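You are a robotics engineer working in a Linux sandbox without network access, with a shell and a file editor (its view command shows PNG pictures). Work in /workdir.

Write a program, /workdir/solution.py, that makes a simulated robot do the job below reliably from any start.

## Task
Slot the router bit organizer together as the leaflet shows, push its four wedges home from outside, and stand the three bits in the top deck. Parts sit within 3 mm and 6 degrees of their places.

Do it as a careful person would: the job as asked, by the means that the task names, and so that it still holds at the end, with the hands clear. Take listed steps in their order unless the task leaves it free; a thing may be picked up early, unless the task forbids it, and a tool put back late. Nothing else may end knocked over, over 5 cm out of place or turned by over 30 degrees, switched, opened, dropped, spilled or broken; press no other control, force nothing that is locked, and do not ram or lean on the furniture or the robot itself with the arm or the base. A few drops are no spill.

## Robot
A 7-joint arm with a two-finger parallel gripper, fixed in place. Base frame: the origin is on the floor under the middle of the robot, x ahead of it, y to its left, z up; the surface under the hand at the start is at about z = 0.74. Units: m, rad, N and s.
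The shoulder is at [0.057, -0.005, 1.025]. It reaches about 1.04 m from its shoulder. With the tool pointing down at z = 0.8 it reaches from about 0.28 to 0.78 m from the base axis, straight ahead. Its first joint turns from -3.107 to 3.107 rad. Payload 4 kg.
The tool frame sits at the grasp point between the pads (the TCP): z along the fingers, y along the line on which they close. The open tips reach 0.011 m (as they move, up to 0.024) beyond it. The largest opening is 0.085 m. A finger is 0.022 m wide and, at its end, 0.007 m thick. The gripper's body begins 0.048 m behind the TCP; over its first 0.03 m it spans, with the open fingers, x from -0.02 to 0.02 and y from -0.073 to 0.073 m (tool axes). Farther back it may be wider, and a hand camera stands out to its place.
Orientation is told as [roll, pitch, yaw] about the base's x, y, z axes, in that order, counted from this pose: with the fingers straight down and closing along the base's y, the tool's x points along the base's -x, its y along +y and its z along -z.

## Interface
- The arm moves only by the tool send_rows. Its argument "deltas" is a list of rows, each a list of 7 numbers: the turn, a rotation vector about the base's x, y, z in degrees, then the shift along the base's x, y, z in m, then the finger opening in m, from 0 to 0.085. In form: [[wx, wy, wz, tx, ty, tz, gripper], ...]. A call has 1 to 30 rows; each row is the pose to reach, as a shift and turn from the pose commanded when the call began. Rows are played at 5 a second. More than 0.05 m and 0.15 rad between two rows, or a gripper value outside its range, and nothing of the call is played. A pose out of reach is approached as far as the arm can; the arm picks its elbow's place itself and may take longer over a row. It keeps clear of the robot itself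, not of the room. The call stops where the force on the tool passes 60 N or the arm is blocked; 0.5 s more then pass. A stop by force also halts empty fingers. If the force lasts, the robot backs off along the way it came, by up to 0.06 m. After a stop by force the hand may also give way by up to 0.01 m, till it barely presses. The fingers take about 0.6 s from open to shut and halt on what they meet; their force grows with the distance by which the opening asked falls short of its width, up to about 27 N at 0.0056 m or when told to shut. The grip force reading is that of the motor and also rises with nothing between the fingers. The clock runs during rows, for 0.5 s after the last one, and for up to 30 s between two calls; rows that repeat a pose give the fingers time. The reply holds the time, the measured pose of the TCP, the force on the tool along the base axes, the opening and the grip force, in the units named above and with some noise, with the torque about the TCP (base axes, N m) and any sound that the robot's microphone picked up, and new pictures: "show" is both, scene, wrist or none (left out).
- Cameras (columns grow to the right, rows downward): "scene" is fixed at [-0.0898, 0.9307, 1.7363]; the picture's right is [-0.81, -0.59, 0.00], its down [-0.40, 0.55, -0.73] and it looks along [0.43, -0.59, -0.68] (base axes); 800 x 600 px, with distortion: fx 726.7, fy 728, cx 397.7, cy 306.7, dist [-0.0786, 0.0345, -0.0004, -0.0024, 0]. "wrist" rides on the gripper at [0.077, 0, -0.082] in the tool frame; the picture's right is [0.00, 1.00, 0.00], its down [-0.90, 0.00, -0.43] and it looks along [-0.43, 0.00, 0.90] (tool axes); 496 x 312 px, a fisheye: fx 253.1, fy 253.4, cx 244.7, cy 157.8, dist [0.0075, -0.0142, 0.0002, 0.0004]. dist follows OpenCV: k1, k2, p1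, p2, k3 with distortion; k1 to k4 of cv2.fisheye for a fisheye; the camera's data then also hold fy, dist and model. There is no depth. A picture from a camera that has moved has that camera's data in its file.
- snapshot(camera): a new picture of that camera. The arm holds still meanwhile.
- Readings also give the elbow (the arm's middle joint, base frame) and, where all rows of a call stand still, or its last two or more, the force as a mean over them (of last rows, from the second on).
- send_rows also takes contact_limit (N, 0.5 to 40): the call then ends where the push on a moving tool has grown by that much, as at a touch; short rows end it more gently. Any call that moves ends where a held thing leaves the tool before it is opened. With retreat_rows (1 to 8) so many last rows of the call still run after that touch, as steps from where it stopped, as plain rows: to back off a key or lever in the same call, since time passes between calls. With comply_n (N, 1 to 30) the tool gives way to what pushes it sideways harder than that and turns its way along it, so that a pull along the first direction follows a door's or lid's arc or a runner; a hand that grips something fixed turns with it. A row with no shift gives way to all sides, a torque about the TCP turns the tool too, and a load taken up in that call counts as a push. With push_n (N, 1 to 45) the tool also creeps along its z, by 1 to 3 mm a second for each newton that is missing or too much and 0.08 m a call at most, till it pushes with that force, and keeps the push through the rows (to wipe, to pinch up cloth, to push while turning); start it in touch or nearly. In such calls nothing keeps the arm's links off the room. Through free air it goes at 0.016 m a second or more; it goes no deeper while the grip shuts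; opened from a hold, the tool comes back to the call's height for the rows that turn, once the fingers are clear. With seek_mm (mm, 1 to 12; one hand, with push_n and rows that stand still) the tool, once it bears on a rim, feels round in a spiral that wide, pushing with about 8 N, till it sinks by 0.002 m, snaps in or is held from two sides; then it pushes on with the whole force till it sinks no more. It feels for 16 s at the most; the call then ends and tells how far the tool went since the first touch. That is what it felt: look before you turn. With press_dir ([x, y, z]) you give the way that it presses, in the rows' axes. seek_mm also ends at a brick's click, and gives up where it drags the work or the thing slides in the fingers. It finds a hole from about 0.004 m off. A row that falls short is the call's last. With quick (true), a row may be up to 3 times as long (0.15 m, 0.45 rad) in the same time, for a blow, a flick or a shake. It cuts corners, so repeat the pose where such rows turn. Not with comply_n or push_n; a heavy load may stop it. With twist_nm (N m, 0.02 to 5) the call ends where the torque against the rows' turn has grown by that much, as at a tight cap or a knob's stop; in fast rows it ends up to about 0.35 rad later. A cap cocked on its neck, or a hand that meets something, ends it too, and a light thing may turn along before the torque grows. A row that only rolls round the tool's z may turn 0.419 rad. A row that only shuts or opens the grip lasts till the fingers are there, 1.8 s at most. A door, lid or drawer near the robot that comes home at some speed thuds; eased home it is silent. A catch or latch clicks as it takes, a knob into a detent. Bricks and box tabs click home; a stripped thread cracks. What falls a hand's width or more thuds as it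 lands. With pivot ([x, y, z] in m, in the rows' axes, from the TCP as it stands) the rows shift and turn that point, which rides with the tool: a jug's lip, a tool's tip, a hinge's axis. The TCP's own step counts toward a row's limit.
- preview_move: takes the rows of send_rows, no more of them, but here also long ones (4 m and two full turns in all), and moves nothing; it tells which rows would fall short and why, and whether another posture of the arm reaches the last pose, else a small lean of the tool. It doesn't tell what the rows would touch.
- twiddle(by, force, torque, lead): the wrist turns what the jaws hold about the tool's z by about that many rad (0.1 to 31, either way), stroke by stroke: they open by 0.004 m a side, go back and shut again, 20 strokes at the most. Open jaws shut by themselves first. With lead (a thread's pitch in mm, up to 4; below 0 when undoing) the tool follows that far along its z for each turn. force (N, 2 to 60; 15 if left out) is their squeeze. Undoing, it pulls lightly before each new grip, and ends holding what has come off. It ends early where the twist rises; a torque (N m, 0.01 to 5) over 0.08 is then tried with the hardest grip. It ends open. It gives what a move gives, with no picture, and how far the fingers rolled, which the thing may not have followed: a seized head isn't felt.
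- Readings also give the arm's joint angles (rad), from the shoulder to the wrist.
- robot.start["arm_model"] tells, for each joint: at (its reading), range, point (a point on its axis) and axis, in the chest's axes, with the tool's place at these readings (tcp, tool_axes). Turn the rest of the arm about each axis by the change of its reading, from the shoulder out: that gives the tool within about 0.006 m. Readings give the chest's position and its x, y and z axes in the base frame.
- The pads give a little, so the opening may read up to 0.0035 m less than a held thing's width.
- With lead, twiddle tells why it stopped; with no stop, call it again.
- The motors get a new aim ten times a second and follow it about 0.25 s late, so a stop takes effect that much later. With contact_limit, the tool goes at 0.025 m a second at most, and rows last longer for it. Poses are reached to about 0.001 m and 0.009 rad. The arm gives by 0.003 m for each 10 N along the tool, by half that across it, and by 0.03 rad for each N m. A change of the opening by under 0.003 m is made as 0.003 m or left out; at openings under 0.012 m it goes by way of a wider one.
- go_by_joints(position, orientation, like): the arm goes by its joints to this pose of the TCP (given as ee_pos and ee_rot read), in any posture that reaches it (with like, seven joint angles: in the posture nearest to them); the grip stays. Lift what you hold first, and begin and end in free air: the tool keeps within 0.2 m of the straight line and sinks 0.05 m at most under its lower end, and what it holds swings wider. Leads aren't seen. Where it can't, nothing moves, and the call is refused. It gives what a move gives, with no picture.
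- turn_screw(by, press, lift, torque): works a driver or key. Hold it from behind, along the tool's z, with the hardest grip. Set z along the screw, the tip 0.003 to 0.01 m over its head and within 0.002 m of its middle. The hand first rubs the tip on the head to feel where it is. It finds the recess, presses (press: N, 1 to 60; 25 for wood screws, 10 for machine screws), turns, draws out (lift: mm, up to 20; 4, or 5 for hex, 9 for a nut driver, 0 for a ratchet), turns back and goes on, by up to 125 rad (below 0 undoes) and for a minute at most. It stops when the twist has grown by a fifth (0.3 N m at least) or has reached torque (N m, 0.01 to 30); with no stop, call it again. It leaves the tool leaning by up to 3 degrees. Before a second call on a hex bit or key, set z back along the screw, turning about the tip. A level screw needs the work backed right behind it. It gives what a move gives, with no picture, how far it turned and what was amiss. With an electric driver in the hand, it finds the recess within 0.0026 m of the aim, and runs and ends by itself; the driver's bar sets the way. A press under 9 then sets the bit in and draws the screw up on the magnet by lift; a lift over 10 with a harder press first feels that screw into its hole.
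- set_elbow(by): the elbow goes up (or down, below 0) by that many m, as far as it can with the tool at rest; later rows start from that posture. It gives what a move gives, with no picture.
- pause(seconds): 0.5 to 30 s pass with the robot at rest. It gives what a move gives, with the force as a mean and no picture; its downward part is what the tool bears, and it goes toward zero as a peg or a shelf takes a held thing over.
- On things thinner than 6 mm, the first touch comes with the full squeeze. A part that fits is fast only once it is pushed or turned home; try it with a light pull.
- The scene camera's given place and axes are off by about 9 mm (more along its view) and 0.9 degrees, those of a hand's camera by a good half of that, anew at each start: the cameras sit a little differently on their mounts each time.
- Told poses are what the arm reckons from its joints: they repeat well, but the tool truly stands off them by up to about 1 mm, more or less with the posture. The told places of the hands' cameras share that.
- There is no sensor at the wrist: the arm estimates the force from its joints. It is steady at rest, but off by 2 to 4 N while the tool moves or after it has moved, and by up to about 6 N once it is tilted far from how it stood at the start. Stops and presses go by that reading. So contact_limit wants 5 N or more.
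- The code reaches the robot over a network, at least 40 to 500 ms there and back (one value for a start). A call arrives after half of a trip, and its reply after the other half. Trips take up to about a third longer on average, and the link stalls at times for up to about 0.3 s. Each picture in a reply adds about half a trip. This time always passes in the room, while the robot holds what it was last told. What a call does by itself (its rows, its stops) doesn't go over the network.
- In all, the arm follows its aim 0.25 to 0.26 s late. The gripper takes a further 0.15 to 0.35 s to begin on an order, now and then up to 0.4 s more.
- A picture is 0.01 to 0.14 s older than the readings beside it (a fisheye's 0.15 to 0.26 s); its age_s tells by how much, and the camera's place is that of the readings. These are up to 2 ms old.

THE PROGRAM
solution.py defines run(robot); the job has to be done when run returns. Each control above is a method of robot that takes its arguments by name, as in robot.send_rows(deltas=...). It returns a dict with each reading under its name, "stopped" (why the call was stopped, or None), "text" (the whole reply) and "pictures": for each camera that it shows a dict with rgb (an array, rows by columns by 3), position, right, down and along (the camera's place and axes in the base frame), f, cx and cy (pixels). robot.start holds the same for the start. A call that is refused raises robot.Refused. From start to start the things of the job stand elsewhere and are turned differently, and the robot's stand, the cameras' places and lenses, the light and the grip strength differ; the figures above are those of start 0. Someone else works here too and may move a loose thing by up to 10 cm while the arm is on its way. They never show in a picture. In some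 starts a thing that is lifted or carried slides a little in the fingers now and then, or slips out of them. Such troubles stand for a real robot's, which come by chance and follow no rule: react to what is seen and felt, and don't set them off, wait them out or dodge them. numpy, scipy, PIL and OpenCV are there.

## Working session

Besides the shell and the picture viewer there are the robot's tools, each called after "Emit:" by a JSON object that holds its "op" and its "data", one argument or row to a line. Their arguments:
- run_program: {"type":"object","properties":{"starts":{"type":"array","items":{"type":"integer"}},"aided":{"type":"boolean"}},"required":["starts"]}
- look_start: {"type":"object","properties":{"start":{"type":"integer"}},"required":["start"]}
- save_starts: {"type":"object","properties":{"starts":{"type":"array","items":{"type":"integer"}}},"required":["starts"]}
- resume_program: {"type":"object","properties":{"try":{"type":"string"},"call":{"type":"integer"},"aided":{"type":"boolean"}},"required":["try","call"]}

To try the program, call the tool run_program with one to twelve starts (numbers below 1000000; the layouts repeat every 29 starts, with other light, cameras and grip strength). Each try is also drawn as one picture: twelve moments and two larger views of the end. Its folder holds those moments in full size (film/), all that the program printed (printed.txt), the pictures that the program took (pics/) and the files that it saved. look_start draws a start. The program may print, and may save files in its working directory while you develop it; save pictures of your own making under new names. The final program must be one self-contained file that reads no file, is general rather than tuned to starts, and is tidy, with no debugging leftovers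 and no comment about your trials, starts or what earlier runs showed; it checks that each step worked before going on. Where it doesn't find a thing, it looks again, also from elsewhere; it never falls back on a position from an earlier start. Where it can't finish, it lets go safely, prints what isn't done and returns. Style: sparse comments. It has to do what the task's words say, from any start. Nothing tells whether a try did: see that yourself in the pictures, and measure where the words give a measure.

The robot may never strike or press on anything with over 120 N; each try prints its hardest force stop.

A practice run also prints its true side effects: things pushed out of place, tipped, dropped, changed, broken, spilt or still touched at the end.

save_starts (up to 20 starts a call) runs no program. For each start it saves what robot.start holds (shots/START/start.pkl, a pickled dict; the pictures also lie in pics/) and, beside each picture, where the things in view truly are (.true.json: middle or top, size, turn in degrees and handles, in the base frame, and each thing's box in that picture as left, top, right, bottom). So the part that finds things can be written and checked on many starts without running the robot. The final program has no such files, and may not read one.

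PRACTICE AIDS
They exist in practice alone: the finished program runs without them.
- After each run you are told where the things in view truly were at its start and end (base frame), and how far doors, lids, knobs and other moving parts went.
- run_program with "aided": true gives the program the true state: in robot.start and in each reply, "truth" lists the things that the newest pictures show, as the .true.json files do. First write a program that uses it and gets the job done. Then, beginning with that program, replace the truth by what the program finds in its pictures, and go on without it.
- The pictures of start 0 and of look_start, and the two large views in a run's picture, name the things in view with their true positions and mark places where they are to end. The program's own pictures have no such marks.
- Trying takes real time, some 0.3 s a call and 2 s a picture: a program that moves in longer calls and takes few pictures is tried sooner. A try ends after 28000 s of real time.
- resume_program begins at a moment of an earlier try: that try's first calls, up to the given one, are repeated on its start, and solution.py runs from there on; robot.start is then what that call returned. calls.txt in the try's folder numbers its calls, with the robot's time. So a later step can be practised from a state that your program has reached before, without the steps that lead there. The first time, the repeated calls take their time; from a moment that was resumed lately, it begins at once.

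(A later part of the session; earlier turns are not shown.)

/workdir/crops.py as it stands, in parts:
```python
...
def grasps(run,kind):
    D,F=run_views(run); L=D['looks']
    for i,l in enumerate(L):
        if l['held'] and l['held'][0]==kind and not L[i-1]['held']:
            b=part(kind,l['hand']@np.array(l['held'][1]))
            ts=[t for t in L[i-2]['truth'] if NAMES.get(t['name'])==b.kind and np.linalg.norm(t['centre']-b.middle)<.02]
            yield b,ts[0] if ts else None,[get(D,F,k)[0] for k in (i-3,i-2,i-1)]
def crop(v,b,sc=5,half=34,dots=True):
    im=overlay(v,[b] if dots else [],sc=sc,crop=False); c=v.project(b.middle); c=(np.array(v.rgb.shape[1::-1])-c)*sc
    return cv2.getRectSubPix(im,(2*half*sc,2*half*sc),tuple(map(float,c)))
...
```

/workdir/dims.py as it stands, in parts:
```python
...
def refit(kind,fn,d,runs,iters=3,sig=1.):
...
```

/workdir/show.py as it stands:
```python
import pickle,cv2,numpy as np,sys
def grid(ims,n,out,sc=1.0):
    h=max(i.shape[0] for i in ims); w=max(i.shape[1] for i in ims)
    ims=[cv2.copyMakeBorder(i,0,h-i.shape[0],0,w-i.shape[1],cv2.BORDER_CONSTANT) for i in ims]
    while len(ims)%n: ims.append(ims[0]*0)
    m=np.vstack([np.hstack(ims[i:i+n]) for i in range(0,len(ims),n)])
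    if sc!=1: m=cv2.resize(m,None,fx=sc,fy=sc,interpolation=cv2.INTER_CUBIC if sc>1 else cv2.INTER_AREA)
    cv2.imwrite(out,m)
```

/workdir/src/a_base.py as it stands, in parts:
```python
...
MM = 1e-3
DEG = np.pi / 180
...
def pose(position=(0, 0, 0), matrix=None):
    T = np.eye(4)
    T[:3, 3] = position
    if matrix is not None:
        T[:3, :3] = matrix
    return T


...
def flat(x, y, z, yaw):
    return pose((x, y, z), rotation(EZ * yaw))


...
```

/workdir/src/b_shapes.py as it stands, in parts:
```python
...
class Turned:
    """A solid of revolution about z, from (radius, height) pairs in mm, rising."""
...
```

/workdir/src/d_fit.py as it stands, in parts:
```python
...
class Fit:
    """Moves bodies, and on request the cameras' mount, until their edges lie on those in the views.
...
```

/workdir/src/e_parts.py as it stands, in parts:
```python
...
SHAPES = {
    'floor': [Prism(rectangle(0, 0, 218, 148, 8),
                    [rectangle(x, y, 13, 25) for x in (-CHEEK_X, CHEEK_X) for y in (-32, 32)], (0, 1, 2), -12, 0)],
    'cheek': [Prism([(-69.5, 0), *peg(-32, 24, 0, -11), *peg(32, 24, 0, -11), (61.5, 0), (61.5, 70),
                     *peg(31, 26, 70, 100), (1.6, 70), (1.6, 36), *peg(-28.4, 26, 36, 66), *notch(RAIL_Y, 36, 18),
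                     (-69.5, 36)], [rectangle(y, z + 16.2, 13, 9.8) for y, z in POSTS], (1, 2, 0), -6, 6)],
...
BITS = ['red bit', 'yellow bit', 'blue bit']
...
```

```bash
cd /workdir; for f in ed.py hook.py build.py res.py ev.py lg.sh rv.py crops.py dims.py held.py zs.py; do echo "## $f"; cat $f; done; ls runs
```

```text
## ed.py
def sub(f,a,b):
    f='/workdir/'+f; s=open(f).read(); assert s.count(a)==1,(f,s.count(a),a); open(f,'w').write(s.replace(a,b))
def method(f,name,new):
    """replace a method/function (by name) with new text"""
    import re
    f='/workdir/'+f; L=open(f).read().split('\n')
    i=[k for k,l in enumerate(L) if re.match(r'\s*(def|class) '+name+r'[(:]',l)]; assert len(i)==1,(name,i); i=i[0]
    ind=len(L[i])-len(L[i].lstrip()); j=i+1
    while j<len(L) and (not L[j].strip() or len(L[j])-len(L[j].lstrip())>ind): j+=1
    while not L[j-1].strip(): j-=1
    if new is None:
        while j<len(L) and not L[j].strip(): j+=1
        L[i:j]=[]
    else: L[i:j]=new.strip('\n').split('\n')
    open(f,'w').write('\n'.join(L))
## hook.py
import pickle, time, traceback, base64, zlib
_log = open('log.txt', 'w'); _looks = []; _states = []
np.set_printoptions(precision=2, suppress=True, linewidth=200)
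def _six(v): return np.round(np.r_[np.array(v[:3]) * 1e3, np.array(v[3:6]) / DEG], 2)
_S = dict(clock=0, calls=0, job=None)
def _say(*a): print('%.0f c%d p%d' % (_S['clock'], _S['calls'], len(_looks)), *a, file=_log, flush=True)
def _state(j):
    return dict(mount=j.mount.tolist(), colour=j.colour.tolist(), floor=j.floor.pose.tolist() if j.floor else None, loose=[(b.kind, b.pose.tolist()) for b in j.loose],
                scenery=[(b.kind, b.pose.tolist()) for b in j.scenery], slots=[s.body.pose.tolist() if s.body else None for s in j.slots],
                held=(j.held.kind, j.seat.tolist()) if j.held else None, aim=j.arm.aim.tolist(), grip=j.arm.grip, calls=_S['calls'],
                area=None if j.area is None else (j.plan.xy[0, 0].tolist(), j.plan.xy[-1, -1].tolist(), *[base64.b64encode(zlib.compress(m.tobytes())).decode() for m in (j.area, j.bare)]))
def _restore(j, s):
    j.mount[:] = s['mount']; j.colour = np.array(s['colour']); j.floor = part('floor', np.array(s['floor']))
    j.loose = [part(k, np.array(T)) for k, T in s['loose']]; j.scenery = [part(k, np.array(T)) for k, T in s['scenery']]
    for sl, T in zip(j.slots, s['slots']): sl.body = None if T is None else part(sl.kind, np.array(T))
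    j.arm.aim = np.array(s['aim']); j.arm.grip = s['grip']; _S['calls'] = s['calls']
    if s['held']: j.held = part(s['held'][0]); j.seat = np.array(s['held'][1]); j.check_hold()
    j.plan = Plan(s['area'][0], np.array(s['area'][1]) + .002, .004); j.area, j.bare = [np.frombuffer(zlib.decompress(base64.b64decode(m)), bool).reshape(j.plan.xy.shape[:2]) for m in s['area'][2:]]
class _Robot:
    def __init__(self, r): self._r = r; self.start = r.start; self.Refused = r.Refused
    def __getattr__(self, n):
        def f(**k):
            try: r = getattr(self._r, n)(**k)
            except self.Refused as e: _say('REFUSED', n, str(e)[:200]); raise
            _S['calls'] += 1; _S['clock'] = r.get('clock', _S['clock']); _S['reply'] = r
            if 'truth' in r: _S['truth'] = r['truth']
            if n == 'go_by_joints': _say('  jump', np.array(r['joint angles']))
            t = r.get('text', '')
            if r.get('stopped'): _say('  STOP', str(r['stopped'])[:90], 'F', np.array(r['force']))
            for l in t.split('\n'):
                if any(w in l for w in ('sound', 'short', 'click', 'thud')): _say('  TEXT', l[:200])
            return r
        return f
def _wrap(cls, name, before=None, after=None):
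    if not hasattr(cls, name): return
    f = getattr(cls, name)
    def g(self, *a, **k):
        x = before(self, *a, **k) if before else None
        r = f(self, *a, **k)
        if after: after(self, x, r, *a, **k)
        return r
    setattr(cls, name, g)
_fits = []
_wrap(Fit, '_judge', after=lambda f, x, r: _fits.append(f) or _fits.__delitem__(slice(0, -4)))
_wrap(Job, 'look', after=lambda j, x, v: _looks.append(dict(_state(j), area=None, hand=v.hand, truth=_S.get('truth'), opening=j.arm.opening, clock=_S['clock'])))
def _fill0(j, slots, *a): _states.append(_state(j)); _say('FILL', len(_states) - 1, [s.name for s in slots])
_wrap(Job, 'fill', _fill0)
def _take0(j, b, g, *a):
    T = b.pose @ g.seat; _say(' take', b.kind, (b.middle * 1e3).round(), 'cost %.1f lean %.0f open %.0f/%.0f' % (g.cost, np.arccos(-T[2, 2]) / DEG, g.opening * 1e3, g.release * 1e3), 'seat', (g.seat[:3, 3] * 1e3).round(1), '->', g.goal.slot.name if g.goal.slot else 'aside')
_wrap(Job, 'take', _take0, lambda j, x, r, *a: _say(' took', r, 'opening %.1f' % (j.arm.opening * 1e3)))
_wrap(Job, 'confirm', lambda j, b, *a: b.pose.copy(), lambda j, x, r, b, *a: _say('  confirm', r, _six(untwist(inverse(x) @ b.pose)) if b.kind not in BITS else (b.pose - x)[:3, 3] * 1e3, 'z %.1f' % (b.cloud[:, 2].min() * 1e3)))
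#_wrap(Job, 'watch_hold', lambda j, *a: j.seat.copy(), lambda j, x, r, *a: _say('  hold', r, _six(untwist(j.seat @ inverse(x))), _fits[-1].support))
_wrap(Job, 'track', lambda j, *a, **k: j.floor.pose.copy(), lambda j, x, r, v, focus=(), **k: _say('  track', r, _six(untwist(inverse(x) @ j.floor.pose)), *[_six(untwist(inverse(j.floor.pose @ s.place) @ s.body.pose)) for s in focus if s.body], _fits[-1].support))
_wrap(Job, 'refind', after=lambda j, x, r, b, *a, **k: _say('  refind', b.kind, r, (b.middle * 1e3).round(), b.pose[2, :3]))
_wrap(Job, 'travel', after=lambda j, x, r, T, *a, **k: (not r) and _say('  TRAVEL FAILED', T[:3, 3]))
_wrap(Job, 'survey', after=lambda j, x, r: _say('survey', _six(j.mount), [b.kind for b in j.bodies]))
Job.note = lambda j, *a, **k: _say('  ', *a, *['%s %s' % (n, np.round(np.array(v) * 1e3, 2)) for n, v in k.items()], 'F', j.arm.force)
_run = run
def run(robot):
    t0 = time.time()
    try:
        if 'RESUME' in globals():
            Job.survey = lambda j: _restore(j, RESUME)
        _run(_Robot(robot))
    except Exception:
        _say(traceback.format_exc()); print(traceback.format_exc()[-200:])
    _say('END real %.0f cpu %.0f' % (time.time() - t0, time.process_time()))
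    pickle.dump(dict(looks=_looks, states=_states), open('dev.pkl', 'wb'))
## build.py
import glob,sys
s=''.join(open(f).read() for f in sorted(glob.glob('/workdir/src/[a-y]_*.py')))
for f in sys.argv[1:]: s+='\n\n'+open(f).read()
open('/workdir/solution.py','w').write(s)
## res.py
import sys,pickle,os
D=pickle.load(open(f'runs/{sys.argv[1]}/dev.pkl','rb')); s=D['states'][int(sys.argv[2])]
open('resume_state.py','w').write('RESUME = '+repr(s)+'\n')
os.system('python build.py resume_state.py hook.py '+' '.join(sys.argv[3:])); print('call',s['calls'])
## ev.py
import sys,re,glob
# one line per run: compact event list
for d in sorted(glob.glob(f'runs/{sys.argv[1]}_start*'),key=lambda s:int(s.split('start')[1])):
    if len(sys.argv)>2 and d.split('start')[1] not in sys.argv[2:]: continue
    o=[]
    for l in open(d+'/log.txt'):
        w=l.split()
        if len(w)<4 or not w[0].isdigit(): continue
        p=w[2]
        if w[3]=='take': o.append('|'+w[4][:2]+('>aside' if 'aside' in l else '')+p)
        elif w[3]=='push': o.append('%.0f'%float(w[5]))
        elif w[3]=='pinch': o.append('P%.1f'%float(w[5]))
        elif w[3]=='home' and w[4]!='True': o.append('home'+w[4])
        elif w[3] in('SLID','SLIPPED','REFUSED','TRAVEL','UNSEATED','PARK','LOST','AUDIT'): o.append(w[3]+p)
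        elif w[3] in('confirm','track') and w[4]=='False': o.append('no-'+w[3]+p)
        elif w[3]=='refind': o.append('refind'+p)
        elif w[3]=='took' and w[4]=='False': o.append('x')
        elif w[3]=='TEXT': o.append('T:'+' '.join(w[4:9]))
        elif w[3]=='END': o.append('END %ss real %s cpu %s'%(w[0],w[5],w[7]))
    print(d.split('start')[1]+':',' '.join(o))
## lg.sh
#!/bin/bash
# lg.sh RUN [from] [to] : compact log
sed -n "${2:-1},${3:-\$}p" runs/$1/log.txt | grep -v -e 'jump' -e 'STOP stopped in row .*: the force on the tool changed' | sed -e 's/  */ /g' -e 's/\[ /[/g' -e 's/ \]/]/g' | cut -c1-${W:-170}
## rv.py
from dev import *
def run_views(run):
    D=pickle.load(open(f'runs/{run}/dev.pkl','rb')); F=[f for f in sorted(glob.glob(f'runs/{run}/pics/*wrist.png'),key=lambda f:int(f.split('/')[-1].split('_')[0]))][-len(D['looks']):]
    return D,F
def get(D,F,i,nxt=True):
    l=D['looks'][i]; p=json.load(open(F[i][:-3]+'json')); p['rgb']=cv2.imread(F[i])[:,:,::-1].copy()
    n=D['looks'][min(i+1,len(F)-1)] if nxt else l
    v=View(p,np.array(n['mount'])); v.hand=l['hand']
    v.covers=[hand_body(v.hand,l['opening'],bool(l['held']))]; v.tints=tints(v,np.array(l['colour']))
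    kinds=[s.kind for st in leaflet_steps() for s in st]
    built=([part('floor',np.array(n['floor']))] if n['floor'] else [])+[part(k,np.array(T)) for k,T in zip(kinds,n['slots']) if T]
    loose=[part(k,np.array(T)) for k,T in n['loose']]; sc=[part(k,np.array(T)) for k,T in n['scenery']]
    h=n['held'] if l['held'] and n['held'] else l['held']; held=[part(h[0],v.hand@np.array(h[1]))] if h else []
    return v,built,loose,sc,held
if __name__=='__main__':
    D,F=run_views(sys.argv[1]); ims=[]; sc=float(sys.argv[4]) if len(sys.argv)>4 else 1; raw=len(sys.argv)>5
    for i in eval(sys.argv[2]):
        v,a,b,c,d=get(D,F,i); im=overlay(v,a+b+c+d,sc=sc,crop=False) if not raw else cv2.resize(v.rgb[::-1,::-1,::-1],None,fx=sc,fy=sc,interpolation=cv2.INTER_CUBIC); cv2.putText(im,str(i+1),(5,20),0,.6,(0,0,255),2); ims.append(im)
    grid(ims,int(sys.argv[3]),'v/a.jpg')
## crops.py
from rv import *
def grasps(run,kind):
    D,F=run_views(run); L=D['looks']
    for i,l in enumerate(L):
        if l['held'] and l['held'][0]==kind and not L[i-1]['held']:
            b=part(kind,l['hand']@np.array(l['held'][1]))
            ts=[t for t in L[i-2]['truth'] if NAMES.get(t['name'])==b.kind and np.linalg.norm(t['centre']-b.middle)<.02]
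            yield b,ts[0] if ts else None,[get(D,F,k)[0] for k in (i-3,i-2,i-1)]
def crop(v,b,sc=5,half=34,dots=True):
    im=overlay(v,[b] if dots else [],sc=sc,crop=False); c=v.project(b.middle); c=(np.array(v.rgb.shape[1::-1])-c)*sc
    return cv2.getRectSubPix(im,(2*half*sc,2*half*sc),tuple(map(float,c)))
if __name__=='__main__':
    ims=[]
    for b,t,V in list(grasps(sys.argv[1],sys.argv[2]))[:3]:
        for v in V:
            v.rgb=(255*(v.rgb/255.)**.55).astype(np.uint8); ims+= [crop(v,b,4,40,False),crop(v,b,4,40)]
    grid(ims,6,'v/a.jpg')
## dims.py
from crops import *
def refit(kind,fn,d,runs,iters=3,sig=1.):
    sets=[(b,t,V) for r in runs for b,t,V in grasps(r,kind) if t and t['tilt']<1]
    for b,t,V in sets:
        z=t['foot_top_z'][0]; b.pose=flat(*b.pose[:2,3],0,heading(b.pose)); b.pose[2,3]=z-b.cloud[:,2].min(); b.anchor=b.pose.copy()
    keys=list(d); S=np.r_[2*MM,2*MM,.3*MM,.1*DEG,.1*DEG,3*DEG]
    for it in range(iters):
        H=np.eye(len(keys))/sig**2; g=np.zeros(len(keys)); sol=fn(d); alt=[fn({**d,k:d[k]+.004}) for k in keys]; sup=[]
        for b,t,V in sets:
            b.solids=sol; f=Fit([b],[S],V,reaches=(3,2,1.5),anchors=[b.anchor]); n=len(f.prior); sup.append(f.support[0])
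            A=np.zeros((n+len(keys),)*2); A[:n,:n]=f.prior; r=np.zeros(n+len(keys))
            r[:n]=f.prior@np.r_[untwist(inverse(b.anchor)@b.pose),np.zeros(6),f.shaken.ravel()]
            for mk in f.marks:
                miss,J,idx=f._misses(mk); eye=apply(inverse(b.pose),V[mk[1]].pose[:3,3]); pts=mk[2]; Jd=[]
                for s in alt:
                    P=np.vstack([x.edges(eye)[0] for x in s]); P0=np.vstack([x.edges(eye)[0] for x in sol])
                    base=P0[cKDTree(P0).query(pts)[1]]; dd,j=cKDTree(P).query(base); D=np.where(dd[:,None]<1e-5,(P[j]-base)/.004,0); Jd.append((D*J[:,:3]).sum(1))
                J=np.c_[J,np.array(Jd).T]; idx=np.r_[idx,n+np.arange(len(keys))]; w=(1+(miss/.7)**2)**-2/mk[5]**2
                A[np.ix_(idx,idx)]+=J.T@(J*w[:,None]); r[idx]+=J.T@(miss*w)
            sc=np.diag(A[:n,:n])**-.5; K=(A[n:,:n]*sc)@np.linalg.inv(A[:n,:n]*np.outer(sc,sc))*sc; H+=A[n:,n:]-K@A[:n,n:]; g+=r[n:]-K@r[:n]
        dx=-np.linalg.solve(H,g); sd=np.sqrt(np.diag(np.linalg.inv(H)))
        for k,x in zip(keys,dx): d[k]+=x
    print(kind,len(sets),'sup %.2f'%np.mean(sup),' '.join('%s=%.2f(%.2f)'%(k,d[k],s) for k,s in zip(keys,sd)),flush=True)
if __name__=='__main__':
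    runs=[r[5:] for r in sorted(glob.glob('runs/01[2-9]_start*'))]
    refit('wedge',lambda d:[Prism([(d['tip'],0),(22,0),(22,d['h']),(d['hx'],d['h']),(d['hx'],d['b']),(-8,d['b2']),(d['tip'],d['t'])],[],(0,2,1),-d['w'],d['w'],spacing=2)],dict(tip=-22,h=20,hx=4.3,b=8,b2=8,t=5,w=6),runs,4)
    refit('rail',lambda d:[Prism([(-d['l'],0),*notch(-75,0,d['n']),*notch(75,0,d['n']),(d['l'],0),(d['l'],d['h']),(-d['l'],d['h'])],[],(0,2,1),-d['w'],d['w'])],dict(l=100,n=17.5,h=35,w=6),runs)
    refit('deck',lambda d:[Prism(rectangle(0,0,d['l'],d['w'],5),[rectangle(x,0,d['a'],d['b']) for x in (-75,75)]+[circle(x,0,d['r']) for x in (-d['p'],0,d['p'])],(0,1,2),0,d['h'])],dict(l=208,w=46,a=13,b=27,r=4.5,p=42,h=12),runs)
## held.py
from dev import *
D=pickle.load(open(f'runs/{sys.argv[1]}/dev.pkl','rb')); L=D['looks']; first=None
for i,l in enumerate(L):
    if not l['held']: first=None; continue
    if len(sys.argv)>2 and l['held'][0]!=sys.argv[2]: continue
    if first is None: first=np.array(l['held'][1])
    n=L[min(i+1,len(L)-1)]; now=np.array((n['held'] or l['held'])[1]); b=part(l['held'][0],l['hand']@first); e=b.at(l['hand']@now)
    ts=[t for t in l['truth'] if NAMES.get(t['name'])==b.kind and np.linalg.norm(t['centre']-b.middle)<.04]
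    if ts: print(i+1,b.kind,'true-first(tool)',((ts[0]['centre']-b.middle)@l['hand'][:3,:3]*1e3).round(1),'est-first',((e.middle-b.middle)@l['hand'][:3,:3]*1e3).round(1),'ry %.1f'%(rotvec(now@inverse(first))[1]/DEG),'tilt',ts[0]['tilt'],'h %.0f'%(np.ptp(ts[0]['foot_top_z'])*1e3))
## zs.py
from dev import *
for d in sorted(glob.glob(f'runs/{sys.argv[1]}_start*')):
    L=pickle.load(open(d+'/dev.pkl','rb'))['looks']; o=[]
    for i,l in enumerate(L):
        if l['held'] and not L[i-1]['held']:
            b=part(l['held'][0],l['hand']@np.array(l['held'][1]))
            ts=[t for t in L[i-2]['truth'] if NAMES.get(t['name'])==b.kind and np.linalg.norm(t['centre']-b.middle)<.02]
            if ts: o.append('%s%d:%+.1f'%(b.kind[0],round(ts[0]['foot_top_z'][0]*1e3)-740,(b.cloud[:,2].min()-ts[0]['foot_top_z'][0])*1e3))
    print(d[-7:],six(L[-1]['mount']),' '.join(o))
002_start1
004_start0
005_start0
006_start1
006_start13
006_start15
006_start17
006_start2
006_start20
006_start25
006_start26
006_start3
006_start4
006_start6
006_start8
007_start0
008_start0
009_start0
010_start0
010_start1
010_start2
010_start3
011_start0
011_start1
011_start2
011_start3
012_start0
012_start10
012_start3
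012_start4
012_start5
012_start6
012_start7
012_start9
```

```bash
cd /workdir; cat dev.py; cat > dims2.py <<'E'
from dims import *
runs=[r[5:] for r in sorted(glob.glob('runs/012_start*'))]
for r in runs:
    for k in BITS:
        for b,t,V in grasps(r,k):
            if t: print(r,k,{a:t[a] for a in t if a in('size','foot_top_z','tilt')})
E
python dims2.py | head -20
```

```text
import glob,pickle,json,sys,time
for f in sorted(glob.glob('/workdir/src/[a-y]_*.py')): exec(compile(open(f).read(),f,'exec'))
from show import grid
np.set_printoptions(precision=4,suppress=True,linewidth=160)
def overlay(view,bodies,others=(),sc=2,crop=True,pad=14):
    im=cv2.resize(view.rgb[:,:,::-1],None,fx=sc,fy=sc,interpolation=cv2.INTER_CUBIC); al=[]
    for b in bodies:
        P,uv,n=outline(b,view,[*bodies,*others]); al.append(uv)
        for u in uv: cv2.circle(im,tuple(np.round(((u+.5)*sc-.5)*16).astype(int)),10,(255,0,255),-1,cv2.LINE_AA,4)
    al=np.vstack(al) if al else []
    if crop and len(al):
        a=np.maximum(al.min(0)-pad,0)*sc; b=(al.max(0)+pad)*sc; im=im[int(a[1]):int(b[1]),int(a[0]):int(b[0])]
    return im[::-1,::-1].copy() if view.fisheye else im
def six(v): return np.round(np.r_[np.array(v[:3])*1e3,np.array(v[3:6])/DEG],2)
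from geo import gridded
def rect(v,T,xr,yr,res,step=.01):
    xs=np.arange(xr[0],xr[1],res); ys=np.arange(yr[1],yr[0],-res); P=apply(T,np.stack(np.broadcast_arrays(xs[None],ys[:,None],0.),-1)); uv=v.project(P).astype(np.float32)
    im=cv2.remap(v.rgb,uv,None,cv2.INTER_CUBIC)
    return gridded(im,xr,yr,res,step) if step else im[:,:,::-1].copy()
NAMES={'organizer floor':'floor','stepped cheek':'cheek','notched rail':'rail','drilled deck':'deck','locking wedge':'wedge','red router bit':'red bit','yellow router bit':'yellow bit','blue router bit':'blue bit'}
def from_truth(t):
    k=NAMES[t['name']]; b=part(k); T=flat(*t['centre'],t['yaw']*DEG); b.pose=T@pose(-(b.low+b.high)/2); return b
def load(run):
    L=pickle.load(open(run+'/log.pkl','rb')); return L
SURVEYS=[1,2,3,4,6,8,13,15,17,20,25,26]
def fit_dims(fn,d,T,views,others=(),S=np.r_[3*MM,3*MM,.3*MM,.1*DEG,.1*DEG,2*DEG],reaches=(5,3,2),n=4,sig=3.):
    b=Body('x',fn(d),T)
    for it in range(n):
        b.solids=fn(d); f=Fit([b],[S],views,others,reaches=reaches)
        keys=list(d); P0=b.solids[0].points; tree=cKDTree(P0); D=[]
        for key in keys:
            e=dict(d); e[key]+=.001; P1=fn(e)[0].points
            if len(P1)!=len(P0): e[key]-=.002; D.append((P0-fn(e)[0].points)/.001)
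            else: D.append((P1-P0)/.001)
        D=np.array(D); Js=[];rs=[]; nv=len(views)
        for mk in f.marks:
            i,j,pts,_,nr,noise,_,gl=mk; miss,q,seat=f._misses(mk); sl=pixel_slopes(f.views[j],q,nr); own=sl@seat[:3,:3]
            J=np.zeros((len(pts),len(keys)+6+7*nv)); J[:,:len(keys)]=np.einsum('knd,nd->nk',D[:,tree.query(pts)[1]],own)
            J[:,len(keys):len(keys)+6]=np.c_[own,np.cross(pts,own)]; o=len(keys)+6+7*j; J[:,o:o+7]=np.c_[-sl,-np.cross(q,sl),-gl]
            w=1/(1+(miss/(reaches[-1]*.4))**2)/noise; Js.append(J*w[:,None]); rs.append(miss*w)
        J=np.vstack(Js);r=np.concatenate(rs); H=J.T@J+np.diag(np.r_[[sig]*len(keys),S,np.tile(Fit.SHAKE,nv)]**-2.)
        g=J.T@r; g[len(keys)+6:]+=f.shaken.ravel()/np.tile(Fit.SHAKE,nv)**2
        dx=-np.linalg.solve(H,g); sd=np.sqrt(np.diag(np.linalg.inv(H)))
        for key,x in zip(keys,dx): d[key]+=x
    print(f.support,b.pose[:3,3],heading(b.pose)/DEG,' '.join('%s=%.2f(%.2f)'%(key,d[key],s) for key,s in zip(keys,sd))); return b
def mkview(l,mount):
    v=View(l[1],mount); v.hand=l[2]
    v.covers=[Body('hand',[block(*(b.T/MM+[-2,2])) for b in gripper(l[3])[:9]],l[2])]
    g=bench_colour(v); v.tints=tints(v,g if g is not None else np.array([130,155,130])); return v
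012_start7 red bit {'size': [0.025, 0.025, 0.044], 'tilt': 0, 'foot_top_z': [0.742, 0.786]}
012_start7 yellow bit {'size': [0.019, 0.019, 0.05], 'tilt': 0, 'foot_top_z': [0.742, 0.792]}
012_start7 blue bit {'size': [0.016, 0.016, 0.052], 'tilt': 0, 'foot_top_z': [0.742, 0.794]}
012_start9 red bit {'size': [0.025, 0.025, 0.044], 'tilt': 0, 'foot_top_z': [0.742, 0.786]}
012_start9 yellow bit {'size': [0.019, 0.019, 0.05], 'tilt': 0, 'foot_top_z': [0.74, 0.79]}
012_start9 blue bit {'size': [0.016, 0.016, 0.052], 'tilt': 0, 'foot_top_z': [0.74, 0.792]}
```

```bash
cd /workdir; cat > dims2.py <<'E'
from dims import *
runs=[r[5:] for r in sorted(glob.glob('runs/012_start*'))]
sh=lambda d:Turned([(0,0),(d['s'],0),(d['s'],d['a']),(0,d['a'])])
refit('red bit',lambda d:[sh(d),Turned([(0,d['a']),(d['r'],d['a']),(d['r'],d['t']),(0,d['t'])])],dict(s=4,a=27.5,r=12.5,t=44),runs,4)
refit('yellow bit',lambda d:[sh(d),Turned([(0,d['a']),(d['r'],d['a']),(d['r'],d['c']),(d['q'],d['t']),(0,d['t'])])],dict(s=4,a=28,r=9.5,c=40.5,q=1,t=50),runs,4)
refit('blue bit',lambda d:[sh(d),Turned([(0,d['a']),(d['r'],d['a']),(d['r'],d['t']-8),(d['r']*.92,d['t']-5),(d['r']*.71,d['t']-2.3),(3,d['t']-.6),(0,d['t'])])],dict(s=4,a=28,r=8,t=52),runs,4)
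E
python dims2.py; python - <<'E'
from crops import *
SH=Turned([(0,0),(4,0),(4,28),(0,28)])
SHAPES['red bit'][:]=[SH,Turned([(0,28),(12.5,28),(12.5,44),(0,44)])]
SHAPES['yellow bit'][:]=[SH,Turned([(0,28),(9.5,28),(9.5,40),(.5,50),(0,50)])]
SHAPES['blue bit'][:]=[SH,Turned([(0,28),(8,28),(8,44),(7.4, 47), (5.7, 49.7), (3, 51.4), (0, 52)])]
ims=[]
for k in BITS:
  for r in ['012_start9','012_start7']:
    for b,t,V in grasps(r,k):
        b.pose=flat(*b.pose[:2,3],t['foot_top_z'][0],0); Fit([b],[np.r_[2*MM,2*MM,.1*MM,.1*DEG,.1*DEG,3*DEG]],V)
        for v in V[:2]: ims+=[crop(v,b,4,45)]
grid(ims,4,'v/a.jpg')
E
```

```text
red bit 2 sup 0.92 s=3.83(0.10) a=27.35(0.32) r=12.44(0.04) t=43.62(0.28)
yellow bit 2 sup 0.96 s=4.02(0.06) a=26.74(0.27) r=9.29(0.04) c=40.34(0.24) q=1.01(0.67) t=50.16(0.75)
blue bit 2 sup 0.96 s=3.84(0.06) a=27.08(0.25) r=7.84(0.05) t=51.21(0.22)
```

View /workdir/v/a.jpg

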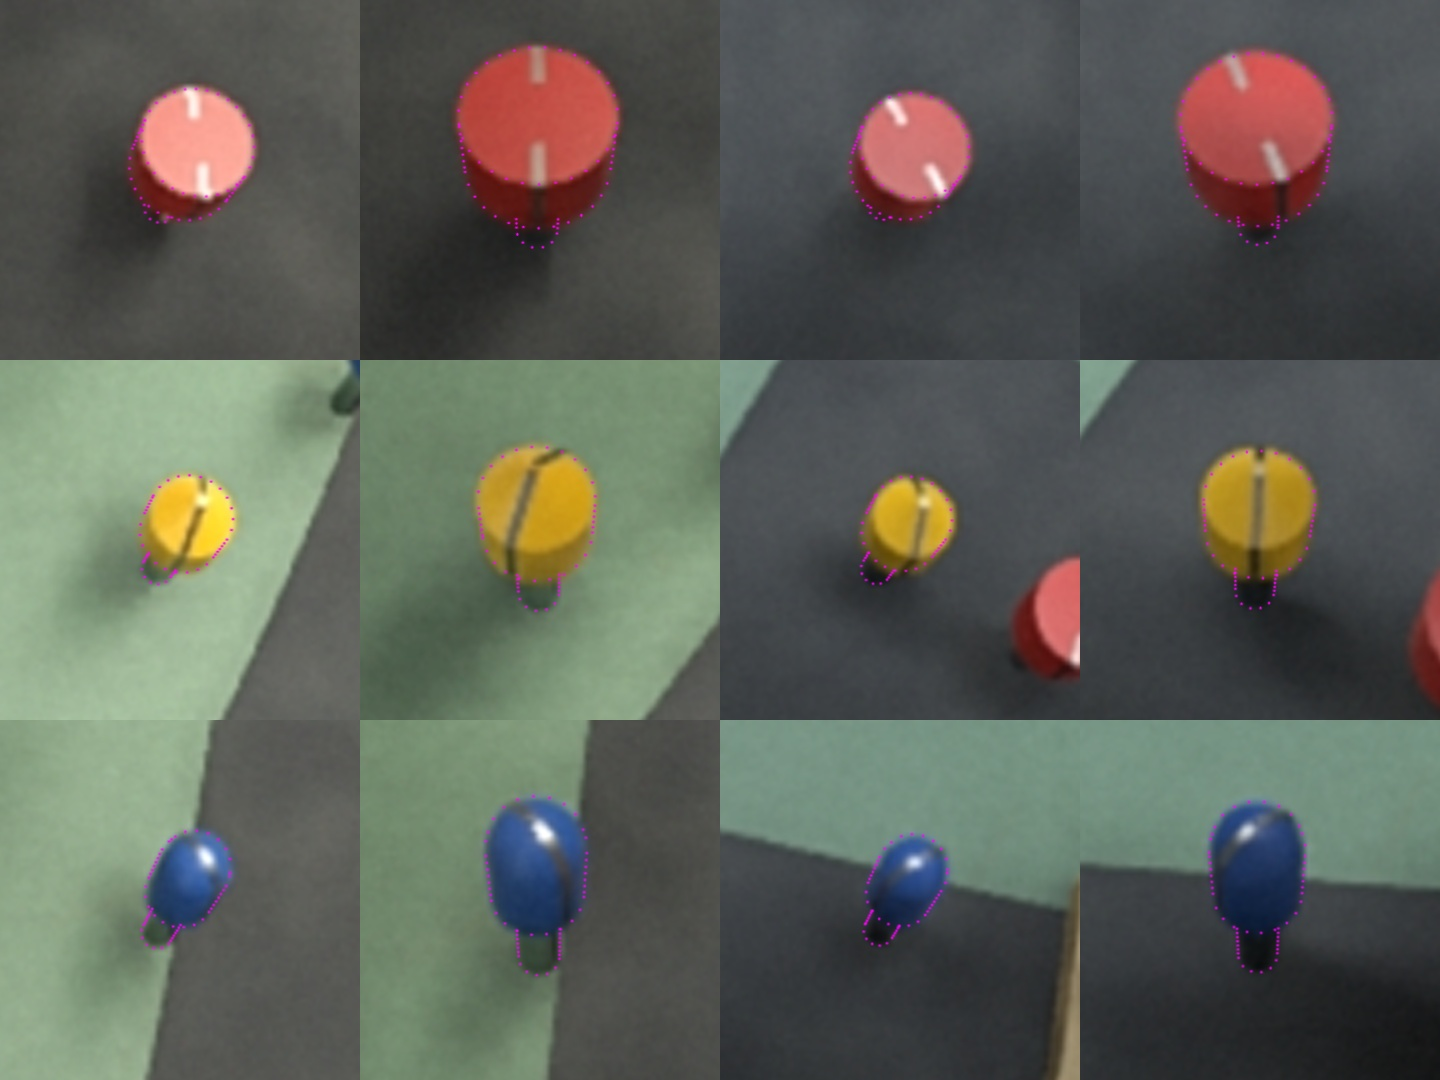

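```bash
cd /workdir; python ev.py 012; python ev.py 011; grep -h -B3 -A3 'left the tool' runs/012_start{5,10}/log.txt | cut -c1-160 | head -50
```

```text
0: |chp9 1 |chp16 12 1 |rap23 18 17 1 |dep30 -0 |dep37 0 |wep44 0 P29.6 |wep52 -1 P29.6 |wep60 SLIDp66 SLIDp67 SLIDp68 -1 no-trackp70 no-trackp71 P29.9 |wep71 no-trackp76 END 440s real 519 cpu 38
3: |chp9 1 |chp16 0 |rap23 0 |dep30 -0 |dep37 0 |wep44 SLIDp49 SLIDp55 END 292s real 367 cpu 37
4: |chp9 1 |chp16 11 7 -1 |rap23 -0 |dep30 0 |dep37 -0 |wep44 -2 P29.7 |wep52 SLIDp57 -2 no-trackp59 no-trackp60 P48.3 homeFalse |wep60 no-trackp65 END 374s real 470 cpu 43
5: |chp9 SLIPPEDp13 refindp22 |chp22 END 180s real 249 cpu 34
6: |chp9 1 |chp16 1 |rap23 -0 |dep30 -0 |dep37 -0 |wep44 SLIDp49 20 16 2 no-trackp51 no-trackp52 P30.0 |wep52 no-trackp57 END 350s real 438 cpu 44
7: |chp9 2 |chp16 1 |rap23 SLIDp28 2 |dep30 1 |dep37 0 |wep44 SLIDp50 -2 P29.6 |wep52 -2 P29.6 |wep60 -2 P29.6 |we>asidep68 x |we>asidep71 no-confirmp72 refindp75 x |we>asidep75 x |we>asidep78 no-confirmp79 refindp82 x |we>asidep82 x |we>asidep85 no-confirmp86 refindp89 x |we>asidep89 x |we>asidep92 no-confirmp93 refindp96 x |we>asidep96 x |we>asidep99 no-confirmp100 refindp103 x |we>asidep103 x |blp106 SLIDp111 27 26 27 26 27 27 27 -1 |yep114 1 |rep121 -1 END 765s real 853 cpu 71
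9: |chp9 2 |chp16 1 |rap23 -1 |dep30 -0 |dep37 -0 |wep44 -2 P29.6 |wep52 -1 P29.6 |wep60 -2 P29.6 |wep68 -2 P29.6 |rep76 26 -1 |yep83 0 |blp90 SLIDp95 26 -2 END 560s real 628 cpu 48
10: |chp9 1 |chp16 SLIPPEDp20 refindp29 END 161s real 236 cpu 38
0: |chp9 1 |chp17 1 |rap25 18 0 |dep33 -0 |dep41 30 30 20 19 -0 |wep49 no-confirmp52 x |wep52 -2 |wep60 -3 |wep68 no-trackp75 END 362s real 443 cpu 32
1: |chp9 END 95s real 120 cpu 29
2: |chp9 2 |chp17 END 119s real 147 cpu 25
3: |chp9 0 |chp17 0 |rap25 6 5 22 -2 |dep40 -0 |dep48 0 |wep56 no-trackp64 END 310s real 355 cpu 32
81 c30 p12   confirm True [ 0.22  0.29  0.66  0.08 -0.14 -0.02] z 743.7
84 c32 p13    inhand d [ 0.13  0.42 -0.05 -0.06 -0.12  0.14] s [0.84] F [ 0.2 -0.1 -0.2]
86 c33 p13  took True opening 12.0
89 c34 p13   STOP stopped in row 12: the held thing left the tool; the commanded pose is now the measured on F [ 0.7 -0.2 -0.8]
89 c34 p13    SLIPPED F [ 0.7 -0.2 -0.8]
97 c37 p13   jump [ 0.5   0.51  0.03  1.57  0.27  1.13 -1.92]
111 c43 p15   jump [-0.01  0.51 -0.03  1.57 -0.27  1.14  1.93]
--
118 c49 p19   confirm True [ 0.03  0.36  0.46  0.19  0.   -0.  ] z 742.9
121 c51 p20    inhand d [ 0.42  0.58 -0.19  0.05  0.18 -0.03] s [0.8] F [-1.   0.1 -0.9]
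123 c52 p20  took True opening 12.1
125 c53 p20   STOP stopped in row 6: the held thing left the tool; the commanded pose is now the measured one F [-3.2 -0.6 -0.6]
125 c53 p20    SLIPPED F [-3.2 -0.6 -0.6]
161 c72 p29   refind cheek None [179. 683. 894.] [ 0.01 -0.02  1.  ]
161 c72 p29 FILL 2 ['right cheek']
```

```bash
cd /workdir; ./lg.sh 012_start7 | grep -n 'aside' | head -3; n=$(./lg.sh 012_start7 | grep -n 'aside' | head -1 | cut -d: -f1); ./lg.sh 012_start7 | sed -n "$n,$((n+30))p"; python rv.py 012_start7 "[68,69,70,71,72,74]" 3 1
```

```text
169:416 c213 p68 take wedge [780. 259. 750.] cost 3.4 lean 16 open 62/56 seat [0. -6.2 26.7] -> aside
178:436 c224 p71 take wedge [779. 260. 750.] cost 3.3 lean 14 open 62/56 seat [0. -6.2 26.7] -> aside
184:452 c232 p75 take wedge [779. 275. 750.] cost 3.4 lean 16 open 62/56 seat [0. -6.2 26.7] -> aside
416 c213 p68 take wedge [780. 259. 750.] cost 3.4 lean 16 open 62/56 seat [0. -6.2 26.7] -> aside
421 c215 p69 conf s [0.49 0.88] F [-0.7 -1.5 -0.9]
421 c215 p69 confirm True [-0.55 0.11 -0.04 -0.34 -0.38 -1.29] z 740.2
423 c217 p70 conf s [0.48 0.66 0.81] F [-1.8 -1.9 0.9]
423 c217 p70 confirm True [-0.04 -0.35 -0.16 -0.97 -0.53 0.05] z 739.8
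429 c221 p71 conf s [0.48 0.69 0.82 0.88] F [-0.3 -0.7 0.5]
429 c221 p71 confirm True [0.06 -0.24 -0.13 -0.42 0.17 -0.25] z 739.7
436 c224 p71 took False opening 62.4
436 c224 p71 FILL 9 ['top wedge of the right cheek']
436 c224 p71 take wedge [779. 260. 750.] cost 3.3 lean 14 open 62/56 seat [0. -6.2 26.7] -> aside
439 c226 p72 conf s [0.2 0.48] F [-0.3 -0.5 0.2]
439 c226 p72 confirm False [0. 0. 0. 0. 0. 0.] z 739.7
452 c232 p75 refind wedge None [779. 275. 750.] [0.01 0.02 1.]
452 c232 p75 took False opening 85.2
452 c232 p75 FILL 10 ['top wedge of the right cheek']
452 c232 p75 take wedge [779. 275. 750.] cost 3.4 lean 16 open 62/56 seat [0. -6.2 26.7] -> aside
458 c234 p76 conf s [0.65 0.9] F [-1.1 -1.6 0.]
458 c234 p76 confirm True [-0.26 0.42 -0.04 -1.25 0.38 0.58] z 739.8
460 c236 p77 conf s [0.65 0.69 0.79] F [-1.5 -1.5 0.5]
460 c236 p77 confirm True [0.06 -0.42 0.15 -0.84 -0.11 -0.32] z 739.8
466 c240 p78 conf s [0.65 0.7 0.64 0.89] F [0. -1.2 1.]
466 c240 p78 confirm True [0.08 -0.1 0.15 -0.36 0.1 0.07] z 739.9
468 c241 p78 STOP stopped in row 2: the held thing left the tool; the commanded pose is now the measured one F [0.4 -0.7 1.1]
472 c243 p78 took False opening 62.4
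472 c243 p78 FILL 11 ['top wedge of the right cheek']
472 c243 p78 take wedge [780. 275. 750.] cost 3.4 lean 13 open 62/56 seat [0. -6.2 26.7] -> aside
474 c245 p79 conf s [0.16 0.48] F [-0.2 -0.9 0.6]
474 c245 p79 confirm False [-0. 0. 0. 0. 0. 0.] z 739.9
487 c251 p82 refind wedge None [780. 290. 750.] [0. 0.02 1.]
487 c251 p82 took False opening 85.2
487 c251 p82 FILL 12 ['top wedge of the right cheek']
```

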